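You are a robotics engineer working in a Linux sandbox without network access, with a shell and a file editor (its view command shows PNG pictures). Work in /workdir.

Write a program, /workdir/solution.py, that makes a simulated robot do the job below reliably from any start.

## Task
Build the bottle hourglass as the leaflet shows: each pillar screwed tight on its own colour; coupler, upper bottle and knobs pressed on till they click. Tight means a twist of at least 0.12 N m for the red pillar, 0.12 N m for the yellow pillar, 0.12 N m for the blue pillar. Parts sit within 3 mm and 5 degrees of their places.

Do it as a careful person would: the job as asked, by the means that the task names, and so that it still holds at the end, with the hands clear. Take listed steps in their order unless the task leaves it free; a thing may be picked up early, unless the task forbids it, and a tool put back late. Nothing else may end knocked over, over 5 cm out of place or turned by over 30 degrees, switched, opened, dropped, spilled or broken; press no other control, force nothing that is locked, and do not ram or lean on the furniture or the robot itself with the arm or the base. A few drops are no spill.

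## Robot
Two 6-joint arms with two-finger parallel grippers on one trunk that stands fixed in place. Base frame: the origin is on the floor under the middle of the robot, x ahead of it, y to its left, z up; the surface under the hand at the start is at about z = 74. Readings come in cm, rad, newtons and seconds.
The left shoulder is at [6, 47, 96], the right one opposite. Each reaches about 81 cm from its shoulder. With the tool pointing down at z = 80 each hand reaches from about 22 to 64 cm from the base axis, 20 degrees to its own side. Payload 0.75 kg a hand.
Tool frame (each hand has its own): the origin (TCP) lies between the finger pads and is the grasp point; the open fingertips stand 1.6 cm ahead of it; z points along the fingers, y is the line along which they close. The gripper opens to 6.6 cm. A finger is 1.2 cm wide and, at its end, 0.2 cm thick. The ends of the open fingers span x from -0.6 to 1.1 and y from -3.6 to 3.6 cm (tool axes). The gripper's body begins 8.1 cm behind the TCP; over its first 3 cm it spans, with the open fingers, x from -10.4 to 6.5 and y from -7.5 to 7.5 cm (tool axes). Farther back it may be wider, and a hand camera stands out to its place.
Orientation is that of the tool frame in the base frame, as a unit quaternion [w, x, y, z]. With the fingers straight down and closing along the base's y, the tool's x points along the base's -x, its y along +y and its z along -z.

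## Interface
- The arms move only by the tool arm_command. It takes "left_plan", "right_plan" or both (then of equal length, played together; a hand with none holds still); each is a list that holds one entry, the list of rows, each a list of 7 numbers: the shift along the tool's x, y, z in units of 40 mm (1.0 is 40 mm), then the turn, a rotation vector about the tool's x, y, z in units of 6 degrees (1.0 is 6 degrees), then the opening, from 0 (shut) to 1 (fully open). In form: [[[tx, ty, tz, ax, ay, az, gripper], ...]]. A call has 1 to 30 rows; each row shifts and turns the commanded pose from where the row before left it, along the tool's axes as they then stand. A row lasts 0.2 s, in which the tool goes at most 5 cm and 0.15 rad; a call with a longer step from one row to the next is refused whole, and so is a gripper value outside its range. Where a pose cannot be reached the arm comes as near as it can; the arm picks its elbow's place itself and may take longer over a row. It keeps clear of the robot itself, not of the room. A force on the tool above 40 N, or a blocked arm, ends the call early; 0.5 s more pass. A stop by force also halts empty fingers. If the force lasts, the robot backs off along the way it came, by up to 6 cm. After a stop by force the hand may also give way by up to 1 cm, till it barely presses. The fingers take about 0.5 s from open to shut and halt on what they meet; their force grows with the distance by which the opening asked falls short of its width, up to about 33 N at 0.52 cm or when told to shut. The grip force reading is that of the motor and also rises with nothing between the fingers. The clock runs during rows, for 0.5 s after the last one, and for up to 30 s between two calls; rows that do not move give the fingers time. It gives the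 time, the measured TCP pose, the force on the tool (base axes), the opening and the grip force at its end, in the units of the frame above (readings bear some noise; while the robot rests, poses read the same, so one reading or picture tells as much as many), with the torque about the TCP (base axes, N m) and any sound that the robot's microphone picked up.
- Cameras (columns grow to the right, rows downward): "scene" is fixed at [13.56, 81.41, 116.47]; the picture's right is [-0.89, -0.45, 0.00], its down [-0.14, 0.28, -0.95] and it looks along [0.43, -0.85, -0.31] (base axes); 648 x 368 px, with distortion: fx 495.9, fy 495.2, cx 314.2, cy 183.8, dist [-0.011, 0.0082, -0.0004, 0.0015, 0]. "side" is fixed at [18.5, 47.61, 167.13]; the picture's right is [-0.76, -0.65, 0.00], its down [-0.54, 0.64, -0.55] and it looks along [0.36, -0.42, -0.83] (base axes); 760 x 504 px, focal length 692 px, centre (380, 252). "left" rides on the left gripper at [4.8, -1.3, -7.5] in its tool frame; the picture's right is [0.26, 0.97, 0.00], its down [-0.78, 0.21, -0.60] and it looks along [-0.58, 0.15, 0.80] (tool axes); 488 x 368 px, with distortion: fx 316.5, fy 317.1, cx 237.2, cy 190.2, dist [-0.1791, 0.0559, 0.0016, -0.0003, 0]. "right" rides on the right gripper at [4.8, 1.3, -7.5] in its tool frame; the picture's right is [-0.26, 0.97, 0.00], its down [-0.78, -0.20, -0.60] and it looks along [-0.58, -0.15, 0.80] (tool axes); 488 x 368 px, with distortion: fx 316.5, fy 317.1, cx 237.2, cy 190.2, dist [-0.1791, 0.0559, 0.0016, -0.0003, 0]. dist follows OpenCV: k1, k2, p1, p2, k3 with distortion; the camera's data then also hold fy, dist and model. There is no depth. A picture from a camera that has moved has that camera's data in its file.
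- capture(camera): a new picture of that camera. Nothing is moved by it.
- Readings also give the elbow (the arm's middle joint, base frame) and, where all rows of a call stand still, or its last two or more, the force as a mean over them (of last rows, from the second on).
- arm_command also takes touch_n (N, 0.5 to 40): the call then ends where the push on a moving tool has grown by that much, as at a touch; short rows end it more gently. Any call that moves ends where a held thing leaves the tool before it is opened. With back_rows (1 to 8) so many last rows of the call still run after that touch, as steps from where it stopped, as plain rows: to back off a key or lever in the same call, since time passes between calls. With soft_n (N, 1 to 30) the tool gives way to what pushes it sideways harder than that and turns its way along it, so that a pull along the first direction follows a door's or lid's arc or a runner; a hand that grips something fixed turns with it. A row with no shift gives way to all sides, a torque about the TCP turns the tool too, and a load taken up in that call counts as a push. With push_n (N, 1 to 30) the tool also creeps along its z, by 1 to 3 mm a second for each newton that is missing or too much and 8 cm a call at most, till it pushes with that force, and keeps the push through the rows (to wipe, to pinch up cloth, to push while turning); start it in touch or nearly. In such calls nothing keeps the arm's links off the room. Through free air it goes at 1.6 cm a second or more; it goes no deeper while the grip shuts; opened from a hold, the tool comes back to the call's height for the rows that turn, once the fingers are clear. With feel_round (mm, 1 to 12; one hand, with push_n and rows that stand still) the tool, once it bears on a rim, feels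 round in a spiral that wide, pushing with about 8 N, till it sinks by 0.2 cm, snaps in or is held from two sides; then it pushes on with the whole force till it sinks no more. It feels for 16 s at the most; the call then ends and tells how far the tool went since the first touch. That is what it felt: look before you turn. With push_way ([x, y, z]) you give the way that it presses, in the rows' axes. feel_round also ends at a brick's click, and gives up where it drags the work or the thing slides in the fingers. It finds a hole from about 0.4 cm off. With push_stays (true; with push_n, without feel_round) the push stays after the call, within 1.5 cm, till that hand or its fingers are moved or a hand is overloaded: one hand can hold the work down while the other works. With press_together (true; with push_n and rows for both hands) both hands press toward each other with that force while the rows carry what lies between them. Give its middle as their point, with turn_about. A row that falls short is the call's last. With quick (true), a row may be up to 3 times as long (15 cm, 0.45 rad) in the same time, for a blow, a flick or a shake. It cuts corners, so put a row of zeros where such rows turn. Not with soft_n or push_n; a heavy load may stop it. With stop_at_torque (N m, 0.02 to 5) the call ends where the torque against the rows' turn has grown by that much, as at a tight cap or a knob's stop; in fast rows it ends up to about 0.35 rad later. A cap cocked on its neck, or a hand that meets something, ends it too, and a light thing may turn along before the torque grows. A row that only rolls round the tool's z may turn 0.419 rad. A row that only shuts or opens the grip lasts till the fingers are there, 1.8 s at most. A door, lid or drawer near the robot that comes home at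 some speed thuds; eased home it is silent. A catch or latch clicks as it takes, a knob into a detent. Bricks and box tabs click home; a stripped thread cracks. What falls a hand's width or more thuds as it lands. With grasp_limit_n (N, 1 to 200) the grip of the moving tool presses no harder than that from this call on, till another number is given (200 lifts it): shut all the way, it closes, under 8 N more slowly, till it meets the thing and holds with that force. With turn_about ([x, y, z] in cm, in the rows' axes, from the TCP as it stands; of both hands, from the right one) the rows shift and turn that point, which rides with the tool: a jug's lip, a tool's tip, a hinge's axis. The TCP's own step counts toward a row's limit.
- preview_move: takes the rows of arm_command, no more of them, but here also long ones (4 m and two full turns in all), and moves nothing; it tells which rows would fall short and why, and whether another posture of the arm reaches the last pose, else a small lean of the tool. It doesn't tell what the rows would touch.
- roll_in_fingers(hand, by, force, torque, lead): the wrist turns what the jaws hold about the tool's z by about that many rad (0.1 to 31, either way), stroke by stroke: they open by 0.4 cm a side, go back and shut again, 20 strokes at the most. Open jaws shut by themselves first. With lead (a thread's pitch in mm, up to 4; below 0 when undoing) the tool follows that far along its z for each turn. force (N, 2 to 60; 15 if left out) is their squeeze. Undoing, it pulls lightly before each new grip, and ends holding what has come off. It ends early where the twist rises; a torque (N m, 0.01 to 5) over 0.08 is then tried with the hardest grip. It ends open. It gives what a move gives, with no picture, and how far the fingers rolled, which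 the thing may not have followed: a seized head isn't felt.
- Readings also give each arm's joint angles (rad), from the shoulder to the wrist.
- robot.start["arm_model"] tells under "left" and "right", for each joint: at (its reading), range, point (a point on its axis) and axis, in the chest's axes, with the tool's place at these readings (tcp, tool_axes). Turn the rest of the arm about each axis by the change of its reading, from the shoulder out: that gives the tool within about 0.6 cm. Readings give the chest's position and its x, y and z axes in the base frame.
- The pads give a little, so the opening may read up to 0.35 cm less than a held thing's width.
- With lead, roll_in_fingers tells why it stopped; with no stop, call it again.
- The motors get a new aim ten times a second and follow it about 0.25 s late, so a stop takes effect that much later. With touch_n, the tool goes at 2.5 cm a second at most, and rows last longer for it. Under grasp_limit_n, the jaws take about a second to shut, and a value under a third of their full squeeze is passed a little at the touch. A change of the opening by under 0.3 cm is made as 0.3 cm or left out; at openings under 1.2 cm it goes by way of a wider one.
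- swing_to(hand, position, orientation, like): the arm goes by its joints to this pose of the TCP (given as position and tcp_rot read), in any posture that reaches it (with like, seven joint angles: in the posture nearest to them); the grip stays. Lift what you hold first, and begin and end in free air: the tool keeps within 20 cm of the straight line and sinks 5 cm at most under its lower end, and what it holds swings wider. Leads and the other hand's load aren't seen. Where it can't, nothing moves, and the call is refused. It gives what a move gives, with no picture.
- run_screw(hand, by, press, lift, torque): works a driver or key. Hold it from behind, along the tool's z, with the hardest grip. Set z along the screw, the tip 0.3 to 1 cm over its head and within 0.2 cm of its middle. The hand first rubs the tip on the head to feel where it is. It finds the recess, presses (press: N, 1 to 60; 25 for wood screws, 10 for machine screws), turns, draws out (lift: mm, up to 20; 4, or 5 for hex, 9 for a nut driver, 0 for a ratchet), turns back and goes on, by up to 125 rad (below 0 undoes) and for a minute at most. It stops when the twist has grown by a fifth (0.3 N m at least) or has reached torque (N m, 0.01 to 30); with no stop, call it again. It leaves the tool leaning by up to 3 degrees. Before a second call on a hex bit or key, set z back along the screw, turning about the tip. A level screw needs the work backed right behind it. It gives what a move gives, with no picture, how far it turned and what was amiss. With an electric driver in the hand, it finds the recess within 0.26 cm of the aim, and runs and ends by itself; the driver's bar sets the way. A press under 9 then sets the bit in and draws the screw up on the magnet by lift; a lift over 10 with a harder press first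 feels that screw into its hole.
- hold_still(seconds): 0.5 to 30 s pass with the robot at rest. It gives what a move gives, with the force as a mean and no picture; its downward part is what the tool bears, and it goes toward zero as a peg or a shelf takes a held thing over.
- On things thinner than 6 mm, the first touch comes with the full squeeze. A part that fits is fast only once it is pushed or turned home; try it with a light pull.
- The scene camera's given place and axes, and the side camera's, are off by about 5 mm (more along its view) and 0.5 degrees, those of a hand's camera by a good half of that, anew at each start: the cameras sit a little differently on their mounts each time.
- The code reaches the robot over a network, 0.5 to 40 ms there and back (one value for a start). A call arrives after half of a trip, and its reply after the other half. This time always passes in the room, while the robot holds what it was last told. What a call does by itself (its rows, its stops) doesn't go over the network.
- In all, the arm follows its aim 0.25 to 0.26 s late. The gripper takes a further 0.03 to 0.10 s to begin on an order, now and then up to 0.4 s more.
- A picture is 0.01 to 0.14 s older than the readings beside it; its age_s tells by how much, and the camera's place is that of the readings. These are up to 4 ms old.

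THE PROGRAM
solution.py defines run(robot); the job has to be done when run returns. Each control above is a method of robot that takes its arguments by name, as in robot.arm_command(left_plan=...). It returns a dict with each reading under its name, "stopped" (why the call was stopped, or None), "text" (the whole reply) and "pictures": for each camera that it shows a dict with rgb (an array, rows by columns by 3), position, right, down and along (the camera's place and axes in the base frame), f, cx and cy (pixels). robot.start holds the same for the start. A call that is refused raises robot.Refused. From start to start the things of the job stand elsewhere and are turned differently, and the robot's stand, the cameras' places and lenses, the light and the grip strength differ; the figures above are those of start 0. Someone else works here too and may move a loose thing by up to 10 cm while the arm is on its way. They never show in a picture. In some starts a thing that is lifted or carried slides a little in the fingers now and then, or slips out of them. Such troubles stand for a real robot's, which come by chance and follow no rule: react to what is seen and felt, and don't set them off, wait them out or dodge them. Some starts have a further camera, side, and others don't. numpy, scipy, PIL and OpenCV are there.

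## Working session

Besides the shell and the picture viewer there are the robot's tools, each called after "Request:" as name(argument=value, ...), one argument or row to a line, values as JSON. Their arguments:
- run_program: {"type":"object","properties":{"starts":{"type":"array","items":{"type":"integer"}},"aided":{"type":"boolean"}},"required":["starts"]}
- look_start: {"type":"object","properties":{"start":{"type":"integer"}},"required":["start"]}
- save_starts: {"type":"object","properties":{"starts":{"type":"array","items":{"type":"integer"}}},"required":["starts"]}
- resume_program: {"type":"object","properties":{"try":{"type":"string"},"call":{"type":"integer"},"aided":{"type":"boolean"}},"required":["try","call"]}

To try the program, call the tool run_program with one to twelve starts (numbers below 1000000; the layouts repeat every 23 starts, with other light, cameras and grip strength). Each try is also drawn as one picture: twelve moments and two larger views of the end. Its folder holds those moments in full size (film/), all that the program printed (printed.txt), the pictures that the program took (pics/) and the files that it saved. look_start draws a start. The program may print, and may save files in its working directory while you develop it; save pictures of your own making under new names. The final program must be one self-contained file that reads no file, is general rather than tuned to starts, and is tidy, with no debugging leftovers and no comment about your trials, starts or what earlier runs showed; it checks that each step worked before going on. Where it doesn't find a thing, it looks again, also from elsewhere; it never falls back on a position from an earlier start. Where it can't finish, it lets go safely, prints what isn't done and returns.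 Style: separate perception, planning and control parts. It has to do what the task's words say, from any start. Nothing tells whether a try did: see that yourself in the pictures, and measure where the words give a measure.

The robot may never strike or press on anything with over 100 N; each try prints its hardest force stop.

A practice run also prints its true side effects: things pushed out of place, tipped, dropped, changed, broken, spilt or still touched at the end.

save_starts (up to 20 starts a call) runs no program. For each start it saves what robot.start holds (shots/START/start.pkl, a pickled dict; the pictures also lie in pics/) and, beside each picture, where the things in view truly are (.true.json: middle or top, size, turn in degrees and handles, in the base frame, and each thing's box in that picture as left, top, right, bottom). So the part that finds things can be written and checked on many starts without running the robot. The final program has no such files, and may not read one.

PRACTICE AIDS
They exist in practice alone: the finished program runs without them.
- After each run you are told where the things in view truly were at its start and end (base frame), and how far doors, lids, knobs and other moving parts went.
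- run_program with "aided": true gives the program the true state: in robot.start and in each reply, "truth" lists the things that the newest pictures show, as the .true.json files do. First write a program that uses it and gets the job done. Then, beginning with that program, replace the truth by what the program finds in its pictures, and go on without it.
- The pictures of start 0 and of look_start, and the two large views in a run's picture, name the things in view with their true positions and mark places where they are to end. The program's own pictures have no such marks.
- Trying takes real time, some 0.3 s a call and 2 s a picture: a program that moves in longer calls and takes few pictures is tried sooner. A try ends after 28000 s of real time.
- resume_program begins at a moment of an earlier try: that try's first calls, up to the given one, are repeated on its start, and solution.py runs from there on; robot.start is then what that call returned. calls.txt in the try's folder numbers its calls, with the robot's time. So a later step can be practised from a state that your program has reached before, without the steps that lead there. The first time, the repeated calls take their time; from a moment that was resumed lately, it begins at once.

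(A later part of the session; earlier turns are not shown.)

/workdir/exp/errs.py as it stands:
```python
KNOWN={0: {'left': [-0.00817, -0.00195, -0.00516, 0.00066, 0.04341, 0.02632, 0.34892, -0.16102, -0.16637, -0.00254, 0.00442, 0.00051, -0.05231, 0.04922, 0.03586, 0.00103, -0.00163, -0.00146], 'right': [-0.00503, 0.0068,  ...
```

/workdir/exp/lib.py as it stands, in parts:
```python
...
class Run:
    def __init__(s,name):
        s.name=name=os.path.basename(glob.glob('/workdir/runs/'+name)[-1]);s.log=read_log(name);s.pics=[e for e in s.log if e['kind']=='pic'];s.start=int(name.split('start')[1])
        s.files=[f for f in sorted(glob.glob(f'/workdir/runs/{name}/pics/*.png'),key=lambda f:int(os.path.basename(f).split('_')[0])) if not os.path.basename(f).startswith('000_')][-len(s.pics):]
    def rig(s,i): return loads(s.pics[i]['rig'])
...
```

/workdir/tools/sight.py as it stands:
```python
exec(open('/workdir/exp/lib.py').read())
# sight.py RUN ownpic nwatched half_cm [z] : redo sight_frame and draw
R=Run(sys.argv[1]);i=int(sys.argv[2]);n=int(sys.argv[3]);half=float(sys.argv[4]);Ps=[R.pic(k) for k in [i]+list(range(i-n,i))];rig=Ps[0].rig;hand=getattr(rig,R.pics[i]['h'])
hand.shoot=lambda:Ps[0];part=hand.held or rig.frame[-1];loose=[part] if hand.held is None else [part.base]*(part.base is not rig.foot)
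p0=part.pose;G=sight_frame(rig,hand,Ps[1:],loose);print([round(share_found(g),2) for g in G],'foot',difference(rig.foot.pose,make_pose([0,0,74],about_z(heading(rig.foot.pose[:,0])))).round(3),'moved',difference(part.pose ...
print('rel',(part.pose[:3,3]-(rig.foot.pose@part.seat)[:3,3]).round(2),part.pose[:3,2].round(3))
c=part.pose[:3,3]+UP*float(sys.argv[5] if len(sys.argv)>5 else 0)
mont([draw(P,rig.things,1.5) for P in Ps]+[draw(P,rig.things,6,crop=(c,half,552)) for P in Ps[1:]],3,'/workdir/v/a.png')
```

View /workdir/v/a.png

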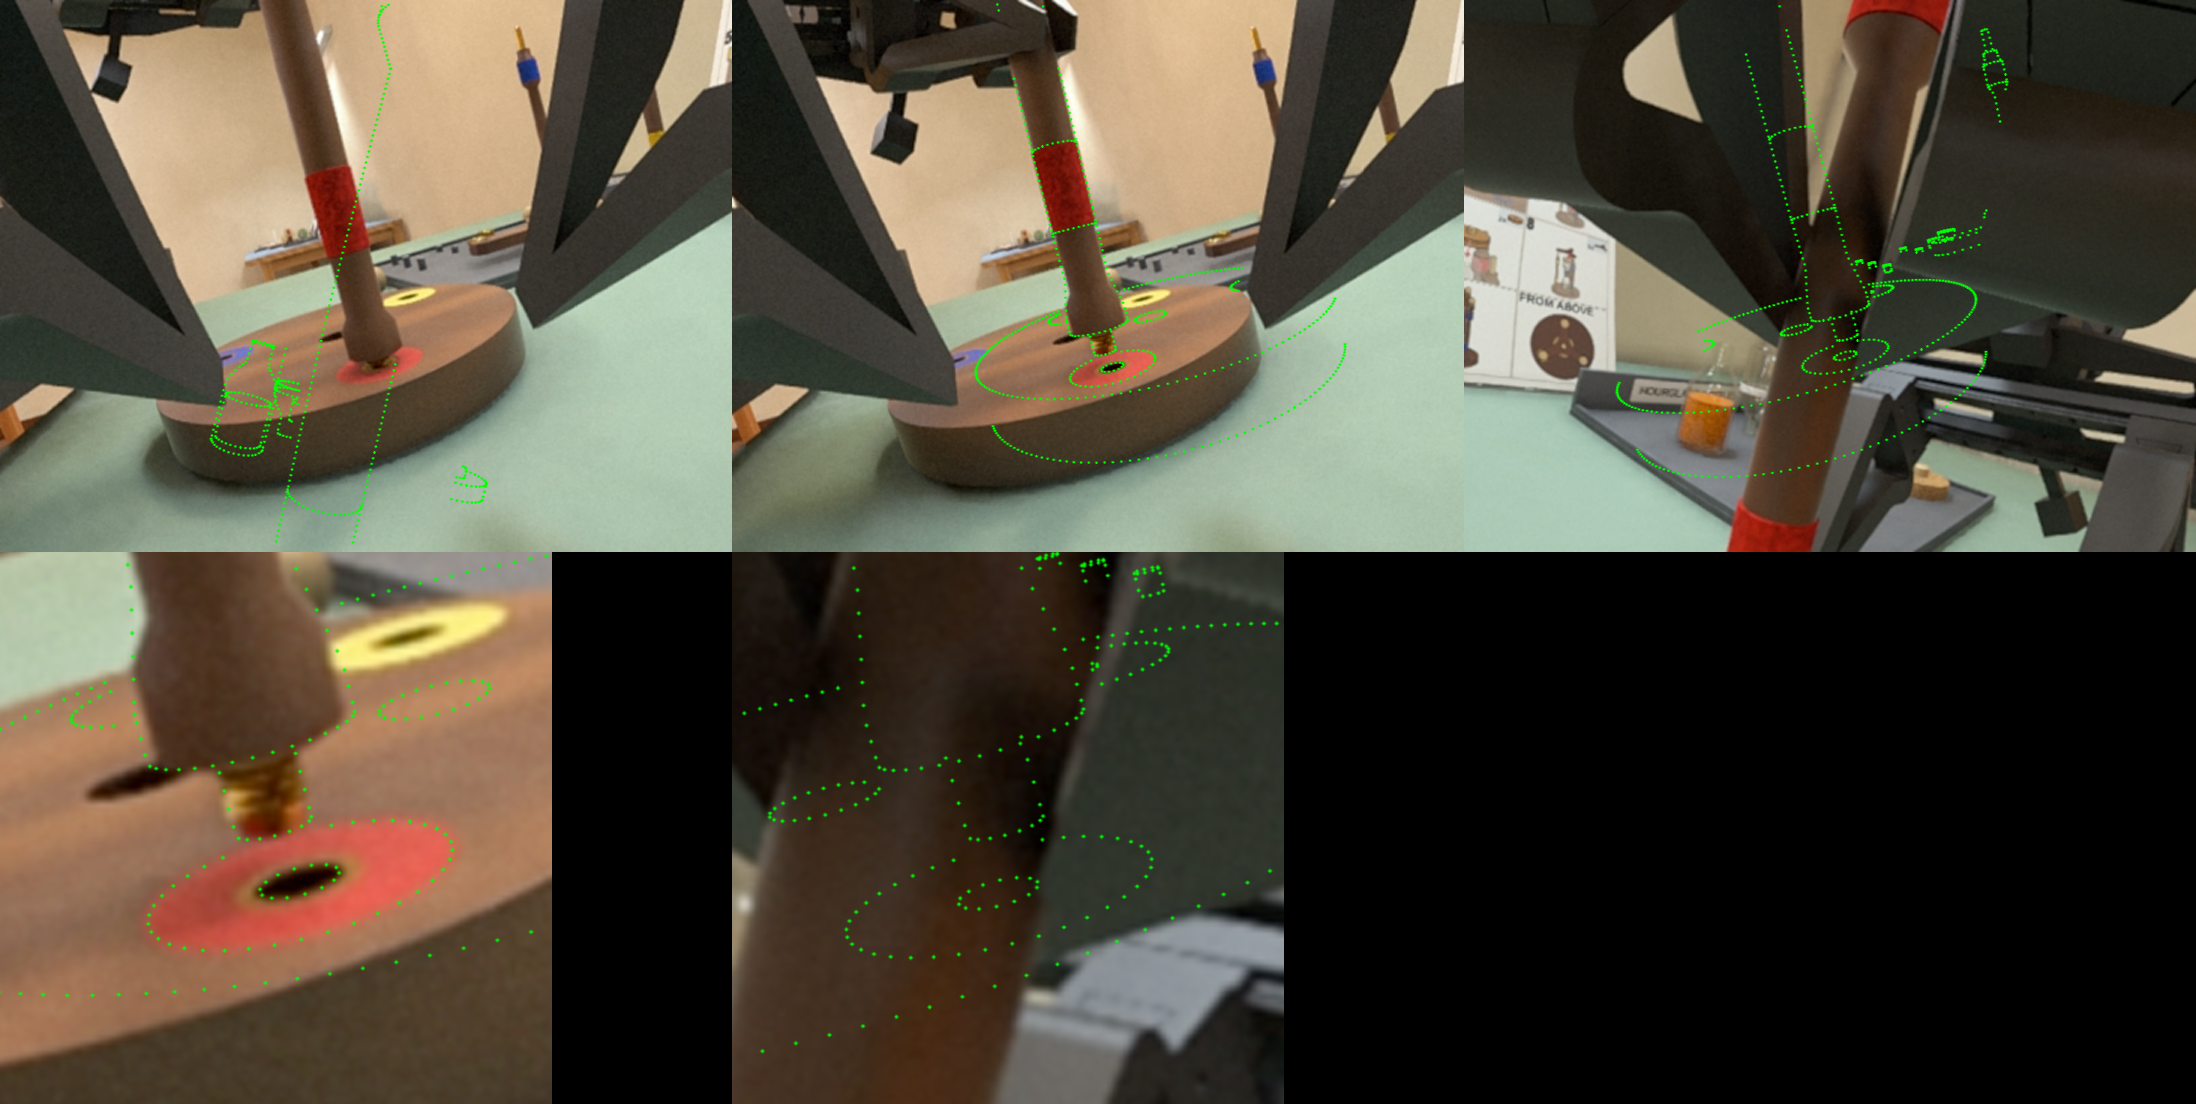

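```bash
cd /workdir; sed -i "s/if not os.path.basename(f).startswith('000_')\]/if not os.path.basename(f).startswith('000_') and 'scene' not in f and 'side' not in f]/" exp/lib.py
sed -i "s/mont(\[draw(P,rig.things,1.5) for P in Ps\]+\[draw(P,rig.things,6,crop=(c,half,552)) for P in Ps\[1:\]\],3,/mont([draw(Ps[0],rig.things,1)]+[draw(P,rig.things,5,crop=(c,half,368)) for P in Ps[1:]],3,/" tools/sight.py
python tools/sight.py 029_start0 27 2 2.5; cp v/a.png v/b.png;  python tools/sight.py 029_start0 29 1 2.5; python -c "
import cv2,numpy as np
a,b=cv2.imread('v/b.png'),cv2.imread('v/a.png');w=max(a.shape[1],b.shape[1]);cv2.imwrite('v/a.png',np.vstack([np.pad(x,((0,0),(0,w-x.shape[1]),(0,0))) for x in (a,b)]))"
```

```text
[np.float64(0.78), np.float64(0.66)] foot [32.43  5.16 -0.    0.   -0.    0.  ] moved [-0.23  0.29  0.06  0.02  0.02 -0.  ]
rel [-0.04  0.5   1.06] [ 0.02 -0.02  1.  ]
[np.float64(0.75), np.float64(0.8)] foot [32.32  5.    0.02  0.    0.    0.  ] moved [-0.18  0.24  0.03  0.03  0.02 -0.  ]
rel [0.   0.25 0.23] [ 0.01 -0.01  1.  ]
```

View /workdir/v/a.png

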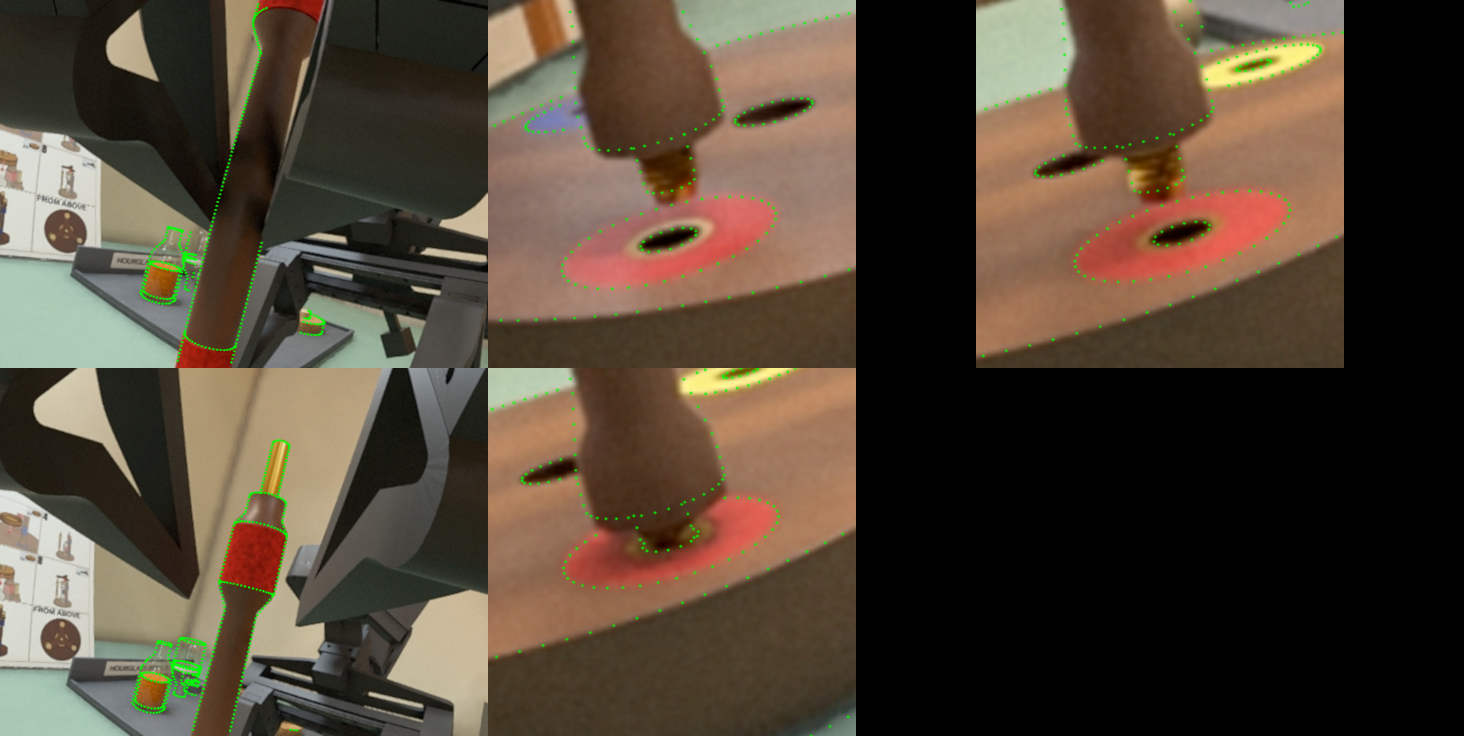

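```bash
cd /workdir; wc -l src/*; cat go.sh; cat exp/g1.py exp/dev.py exp/tail.py
```

```text
    18 src/00_head.py
    97 src/10_geometry.py
   213 src/20_shapes.py
   141 src/25_arm.py
    12 src/28_colours.py
   307 src/30_vision.py
    93 src/35_calibration.py
   160 src/40_survey.py
   190 src/50_planning.py
   130 src/55_parts.py
   237 src/60_hand.py
    64 src/65_rig.py
   157 src/70_looking.py
   223 src/75_steps.py
  2042 total
#!/bin/bash
cd /workdir; cat src/[0-8]* exp/dev.py exp/g1.py exp/tail.py > solution.py; echo "UNTIL='$1'" >> solution.py; python -c "import solution"
def report(rig,tag):
    t=DEV.robot.capture(camera='scene').get('truth') or [];note(kind='capture')
    f=tr(t,'foot');say('TRUTH',tag,f,[(x['name'][:8],(np.array(x['centre'])-f[0]).round(2).tolist(),x['tilt']) for x in t if f and np.linalg.norm(np.array(x['centre'])[:2]-f[0][:2])<8 and 'foot' not in x['name']])
def resume(robot):
    import glob
    for d in sorted(glob.glob('/workdir/runs/*'))[::-1]:
        if not os.path.exists(d+'/log.pkl') or int(os.path.basename(d)[:3])<28: continue
        try: L=read_log(os.path.basename(d))
        except Exception: continue
        for e in L:
            if e['kind']=='state' and abs(e['t']-robot.start['t'])<0.5 and e['tag']!='end':
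                DEV.robot=robot;rig=loads(e['rig'])
                if max(np.abs(np.delete(robot.start[h.name+'_joint angles'],2)-h.q).max() for h in rig.hands)<0.004:
                    DEV.rig=rig;print('resumed',d,e['tag'])
                    for old,new in zip(rig.parts,leaflet(rig.foot)):
                        for k in ('grips','depth','force','clicks','lean'): setattr(old,k,getattr(new,k))
                    return rig,e['tag']
    raise Exception('no state')
def run(robot):
    rig,tag=resume(robot) if robot.start['t']>5 else (Rig(robot),'start')
    def cal():
        for k,h in enumerate(rig.hands): say('cal',calibrate(rig,h,LOW_VIEWS,16))
        say(np.array(rig.calibration.surprises).round(0))
    S=[('start',None),('surveyed',lambda:(look_round(rig),say('missing',[p.name for p in rig.parts if p.pose is None]))),('slid',lambda:(slide_foot(rig),say('foot',rig.foot.pose[:2,3]))),('calibrated',cal)]
    for p in rig.parts:
        S+=[('picked '+p.name,lambda p=p:pick(rig,rig.hand_for(p),p)),('mounted '+p.name,lambda p=p:(mount(rig,p),report(rig,p.name)))]
        if 'pillar'==p.name.split()[1 if ' ' in p.name else 0]: S+=[('tight '+p.name,lambda p=p:(tighten(rig,p),report(rig,p.name)))]
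    for name,f in S[[n for n,_ in S].index(tag)+1:]:
        f();checkpoint(name)
        if name==globals().get('UNTIL'): break


import pickle,io,os,traceback,time
np.set_printoptions(precision=2,suppress=True,linewidth=200)
class DEV: rig=None;robot=None;f=None;npic=0;names=None
def _names():
    if DEV.names is None:
        N={}
        for k,v in list(globals().items()):
            if isinstance(v,(Lathe,Plate,Convex)): N['S:'+k]=v
        for k,v in PILLARS.items(): N['P:'+k]=v
        for k,sd in (('FRAME_TRAY',1),('BOTTLE_TRAY',-1)):
            for i,b in enumerate(TRAY_FITTINGS[sd]): N['T:%s%d'%(k,i)]=b.shape
        for k,v in list(globals().items()):
            if isinstance(v,type) and v.__module__==Hand.__module__: N['C:'+k]=v
        N['U']=Rig.UNSEEN;DEV.names=N
    return DEV.names
class _P(pickle.Pickler):
    def persistent_id(s,o):
        if o is DEV.robot and o is not None: return 'robot'
        if isinstance(o,Gripper): return 'G:%d'%o.side
        return s.ids.get(id(o))
class _U(pickle.Unpickler):
    def persistent_load(s,k):
        if k=='robot': return DEV.robot
        if k[:2]=='G:': return Gripper(int(k[2:]))
        return _names()[k]
def dumps(o):
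    b=io.BytesIO();p=_P(b);p.ids={id(v):k for k,v in _names().items()};p.dump(o);return b.getvalue()
def loads(b): return _U(io.BytesIO(b)).load()
def note(**e):
    if DEV.f is None: DEV.f=open('log.pkl','wb')
    pickle.dump(e,DEV.f);DEV.f.flush()
def say(*a): note(kind='say',text=' '.join(str(x) for x in a),t=DEV.rig.left.reply['t'] if DEV.rig else 0)
_call=Hand.call
def _logged(self,control,**a):
    try: _call(self,control,**a)
    except Setback as e: say('SETBACK',e);raise
    finally:
        self.reply={k:v for k,v in self.reply.items() if k not in('pictures','truth','arm_model')};self.other.reply=self.reply
        note(kind=getattr(control,'__name__','call'),h=self.name,q=self.q,qc=self.aim,goal=self.goal,pose=self.pose,r=self.reply)
Hand.call=_logged
_shoot=Hand.shoot
def _shot(self):
    cap=self.robot.capture;got={}
    class Spy:
        Refused=self.robot.Refused
        def capture(s,**a): got.update(cap(**a));return got
    r,self.robot=self.robot,Spy()
    try: P=_shoot(self)
    finally: self.robot=r
    P.index=DEV.npic;P.truth=DEV.truth=got.get('truth');d=got['pictures'][self.name]
    for h in DEV.rig.hands: h.reply={k:v for k,v in h.reply.items() if k not in('pictures','truth','arm_model')}
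    note(kind='pic',index=DEV.npic,h=self.name,t=self.reply['t'],pic={k:v for k,v in d.items() if k!='rgb'},truth=got.get('truth'),rig=dumps(DEV.rig));DEV.npic+=1
    return P
Hand.shoot=_shot
_init=Rig.__init__
def _rinit(self,robot):
    DEV.robot=robot;_init(self,robot);DEV.rig=self
Rig.__init__=_rinit
def checkpoint(tag,obj=None): note(kind='state',tag=tag,t=DEV.rig.left.reply['t'],rig=dumps(DEV.rig),obj=dumps(obj))
def read_log(run):
    f=open(f'/workdir/runs/{run}/log.pkl','rb');o=[]
    while True:
        try: o.append(pickle.load(f))
        except EOFError: return o
def restore(robot,run):
    DEV.robot=robot;e=[e for e in read_log(run) if 'rig' in e and e['t']<=robot.start['t']+0.01][-1]
    rig=DEV.rig=loads(e['rig'])
    for h in rig.hands: h.take_readings(robot.start)
    print('restored',e['kind'],e.get('tag'),e['t'],robot.start['t']);return rig
def tr(truth,name,near=None):
    c=[t for t in truth or [] if name in t['name']]
    if near is not None: c.sort(key=lambda t:np.linalg.norm(np.array(t['centre'])-near))
    return c and (np.array(c[0]['centre']),c[0]['tilt'],c[0]['yaw'])
def true_bodies(truth,M):
    B=[]
    for t in truth:
        n=t['name'];c=np.array(t['centre'],float);R=about_z((t["yaw"]-90*(3<t["tilt"]<177))*DEG)@about_y(t["tilt"]*DEG)
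        sh=PILLARS[n.split()[0]] if 'pillar' in n else {'hourglass foot':FOOT,'brass collar':COLLAR,'three-armed yoke':YOKE,'cork cup':LOWER_CUP if t['tilt']<90 else UPPER_CUP,'sand-filled mini bottle':SAND_BOTTLE,'ball knob':KNOB,'neck coupler':COUPLER,'empty mini bottle':EMPTY_BOTTLE}[n]
        if sh is UPPER_CUP: R=R@about_y(np.pi)
        if sh in(FOOT,YOKE): R=R@about_z(np.pi/2)
        if sh is YOKE: c=c-1.3*R[:,0]
        b=Body(n,sh,M@make_pose(c-R[:,2]*sh.height/2,R));b.tilted=R[2,2]<0.99;B.append(b)
    return B
def truth0(s):
    import glob,json
    o={}
    for f in glob.glob(f'/workdir/shots/{s}/pics/*.true.json'):
        for t in json.load(open(f))['things']: o[t['name'],tuple(t['centre'])]=t
    return list(o.values())
def alignment(rig,start):
    f=tr(truth0(start%23),'foot');p=rig.calibration.places[0];d=wrapped(p[2]-(f[2]+90)*DEG)
    return make_pose([*p[:2],0],about_z(0.5*d))@make_pose([-f[0][0],-f[0][1],0])
def guarded(f):
    def run(robot):
        try: f(robot)
        except Exception as e:
            tb=traceback.format_exc();say('EXC',tb[-900:].replace('\n',' / '));print(tb[-300:])
        say('cpu',time.process_time());checkpoint('end')
    return run
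run=guarded(run)
```

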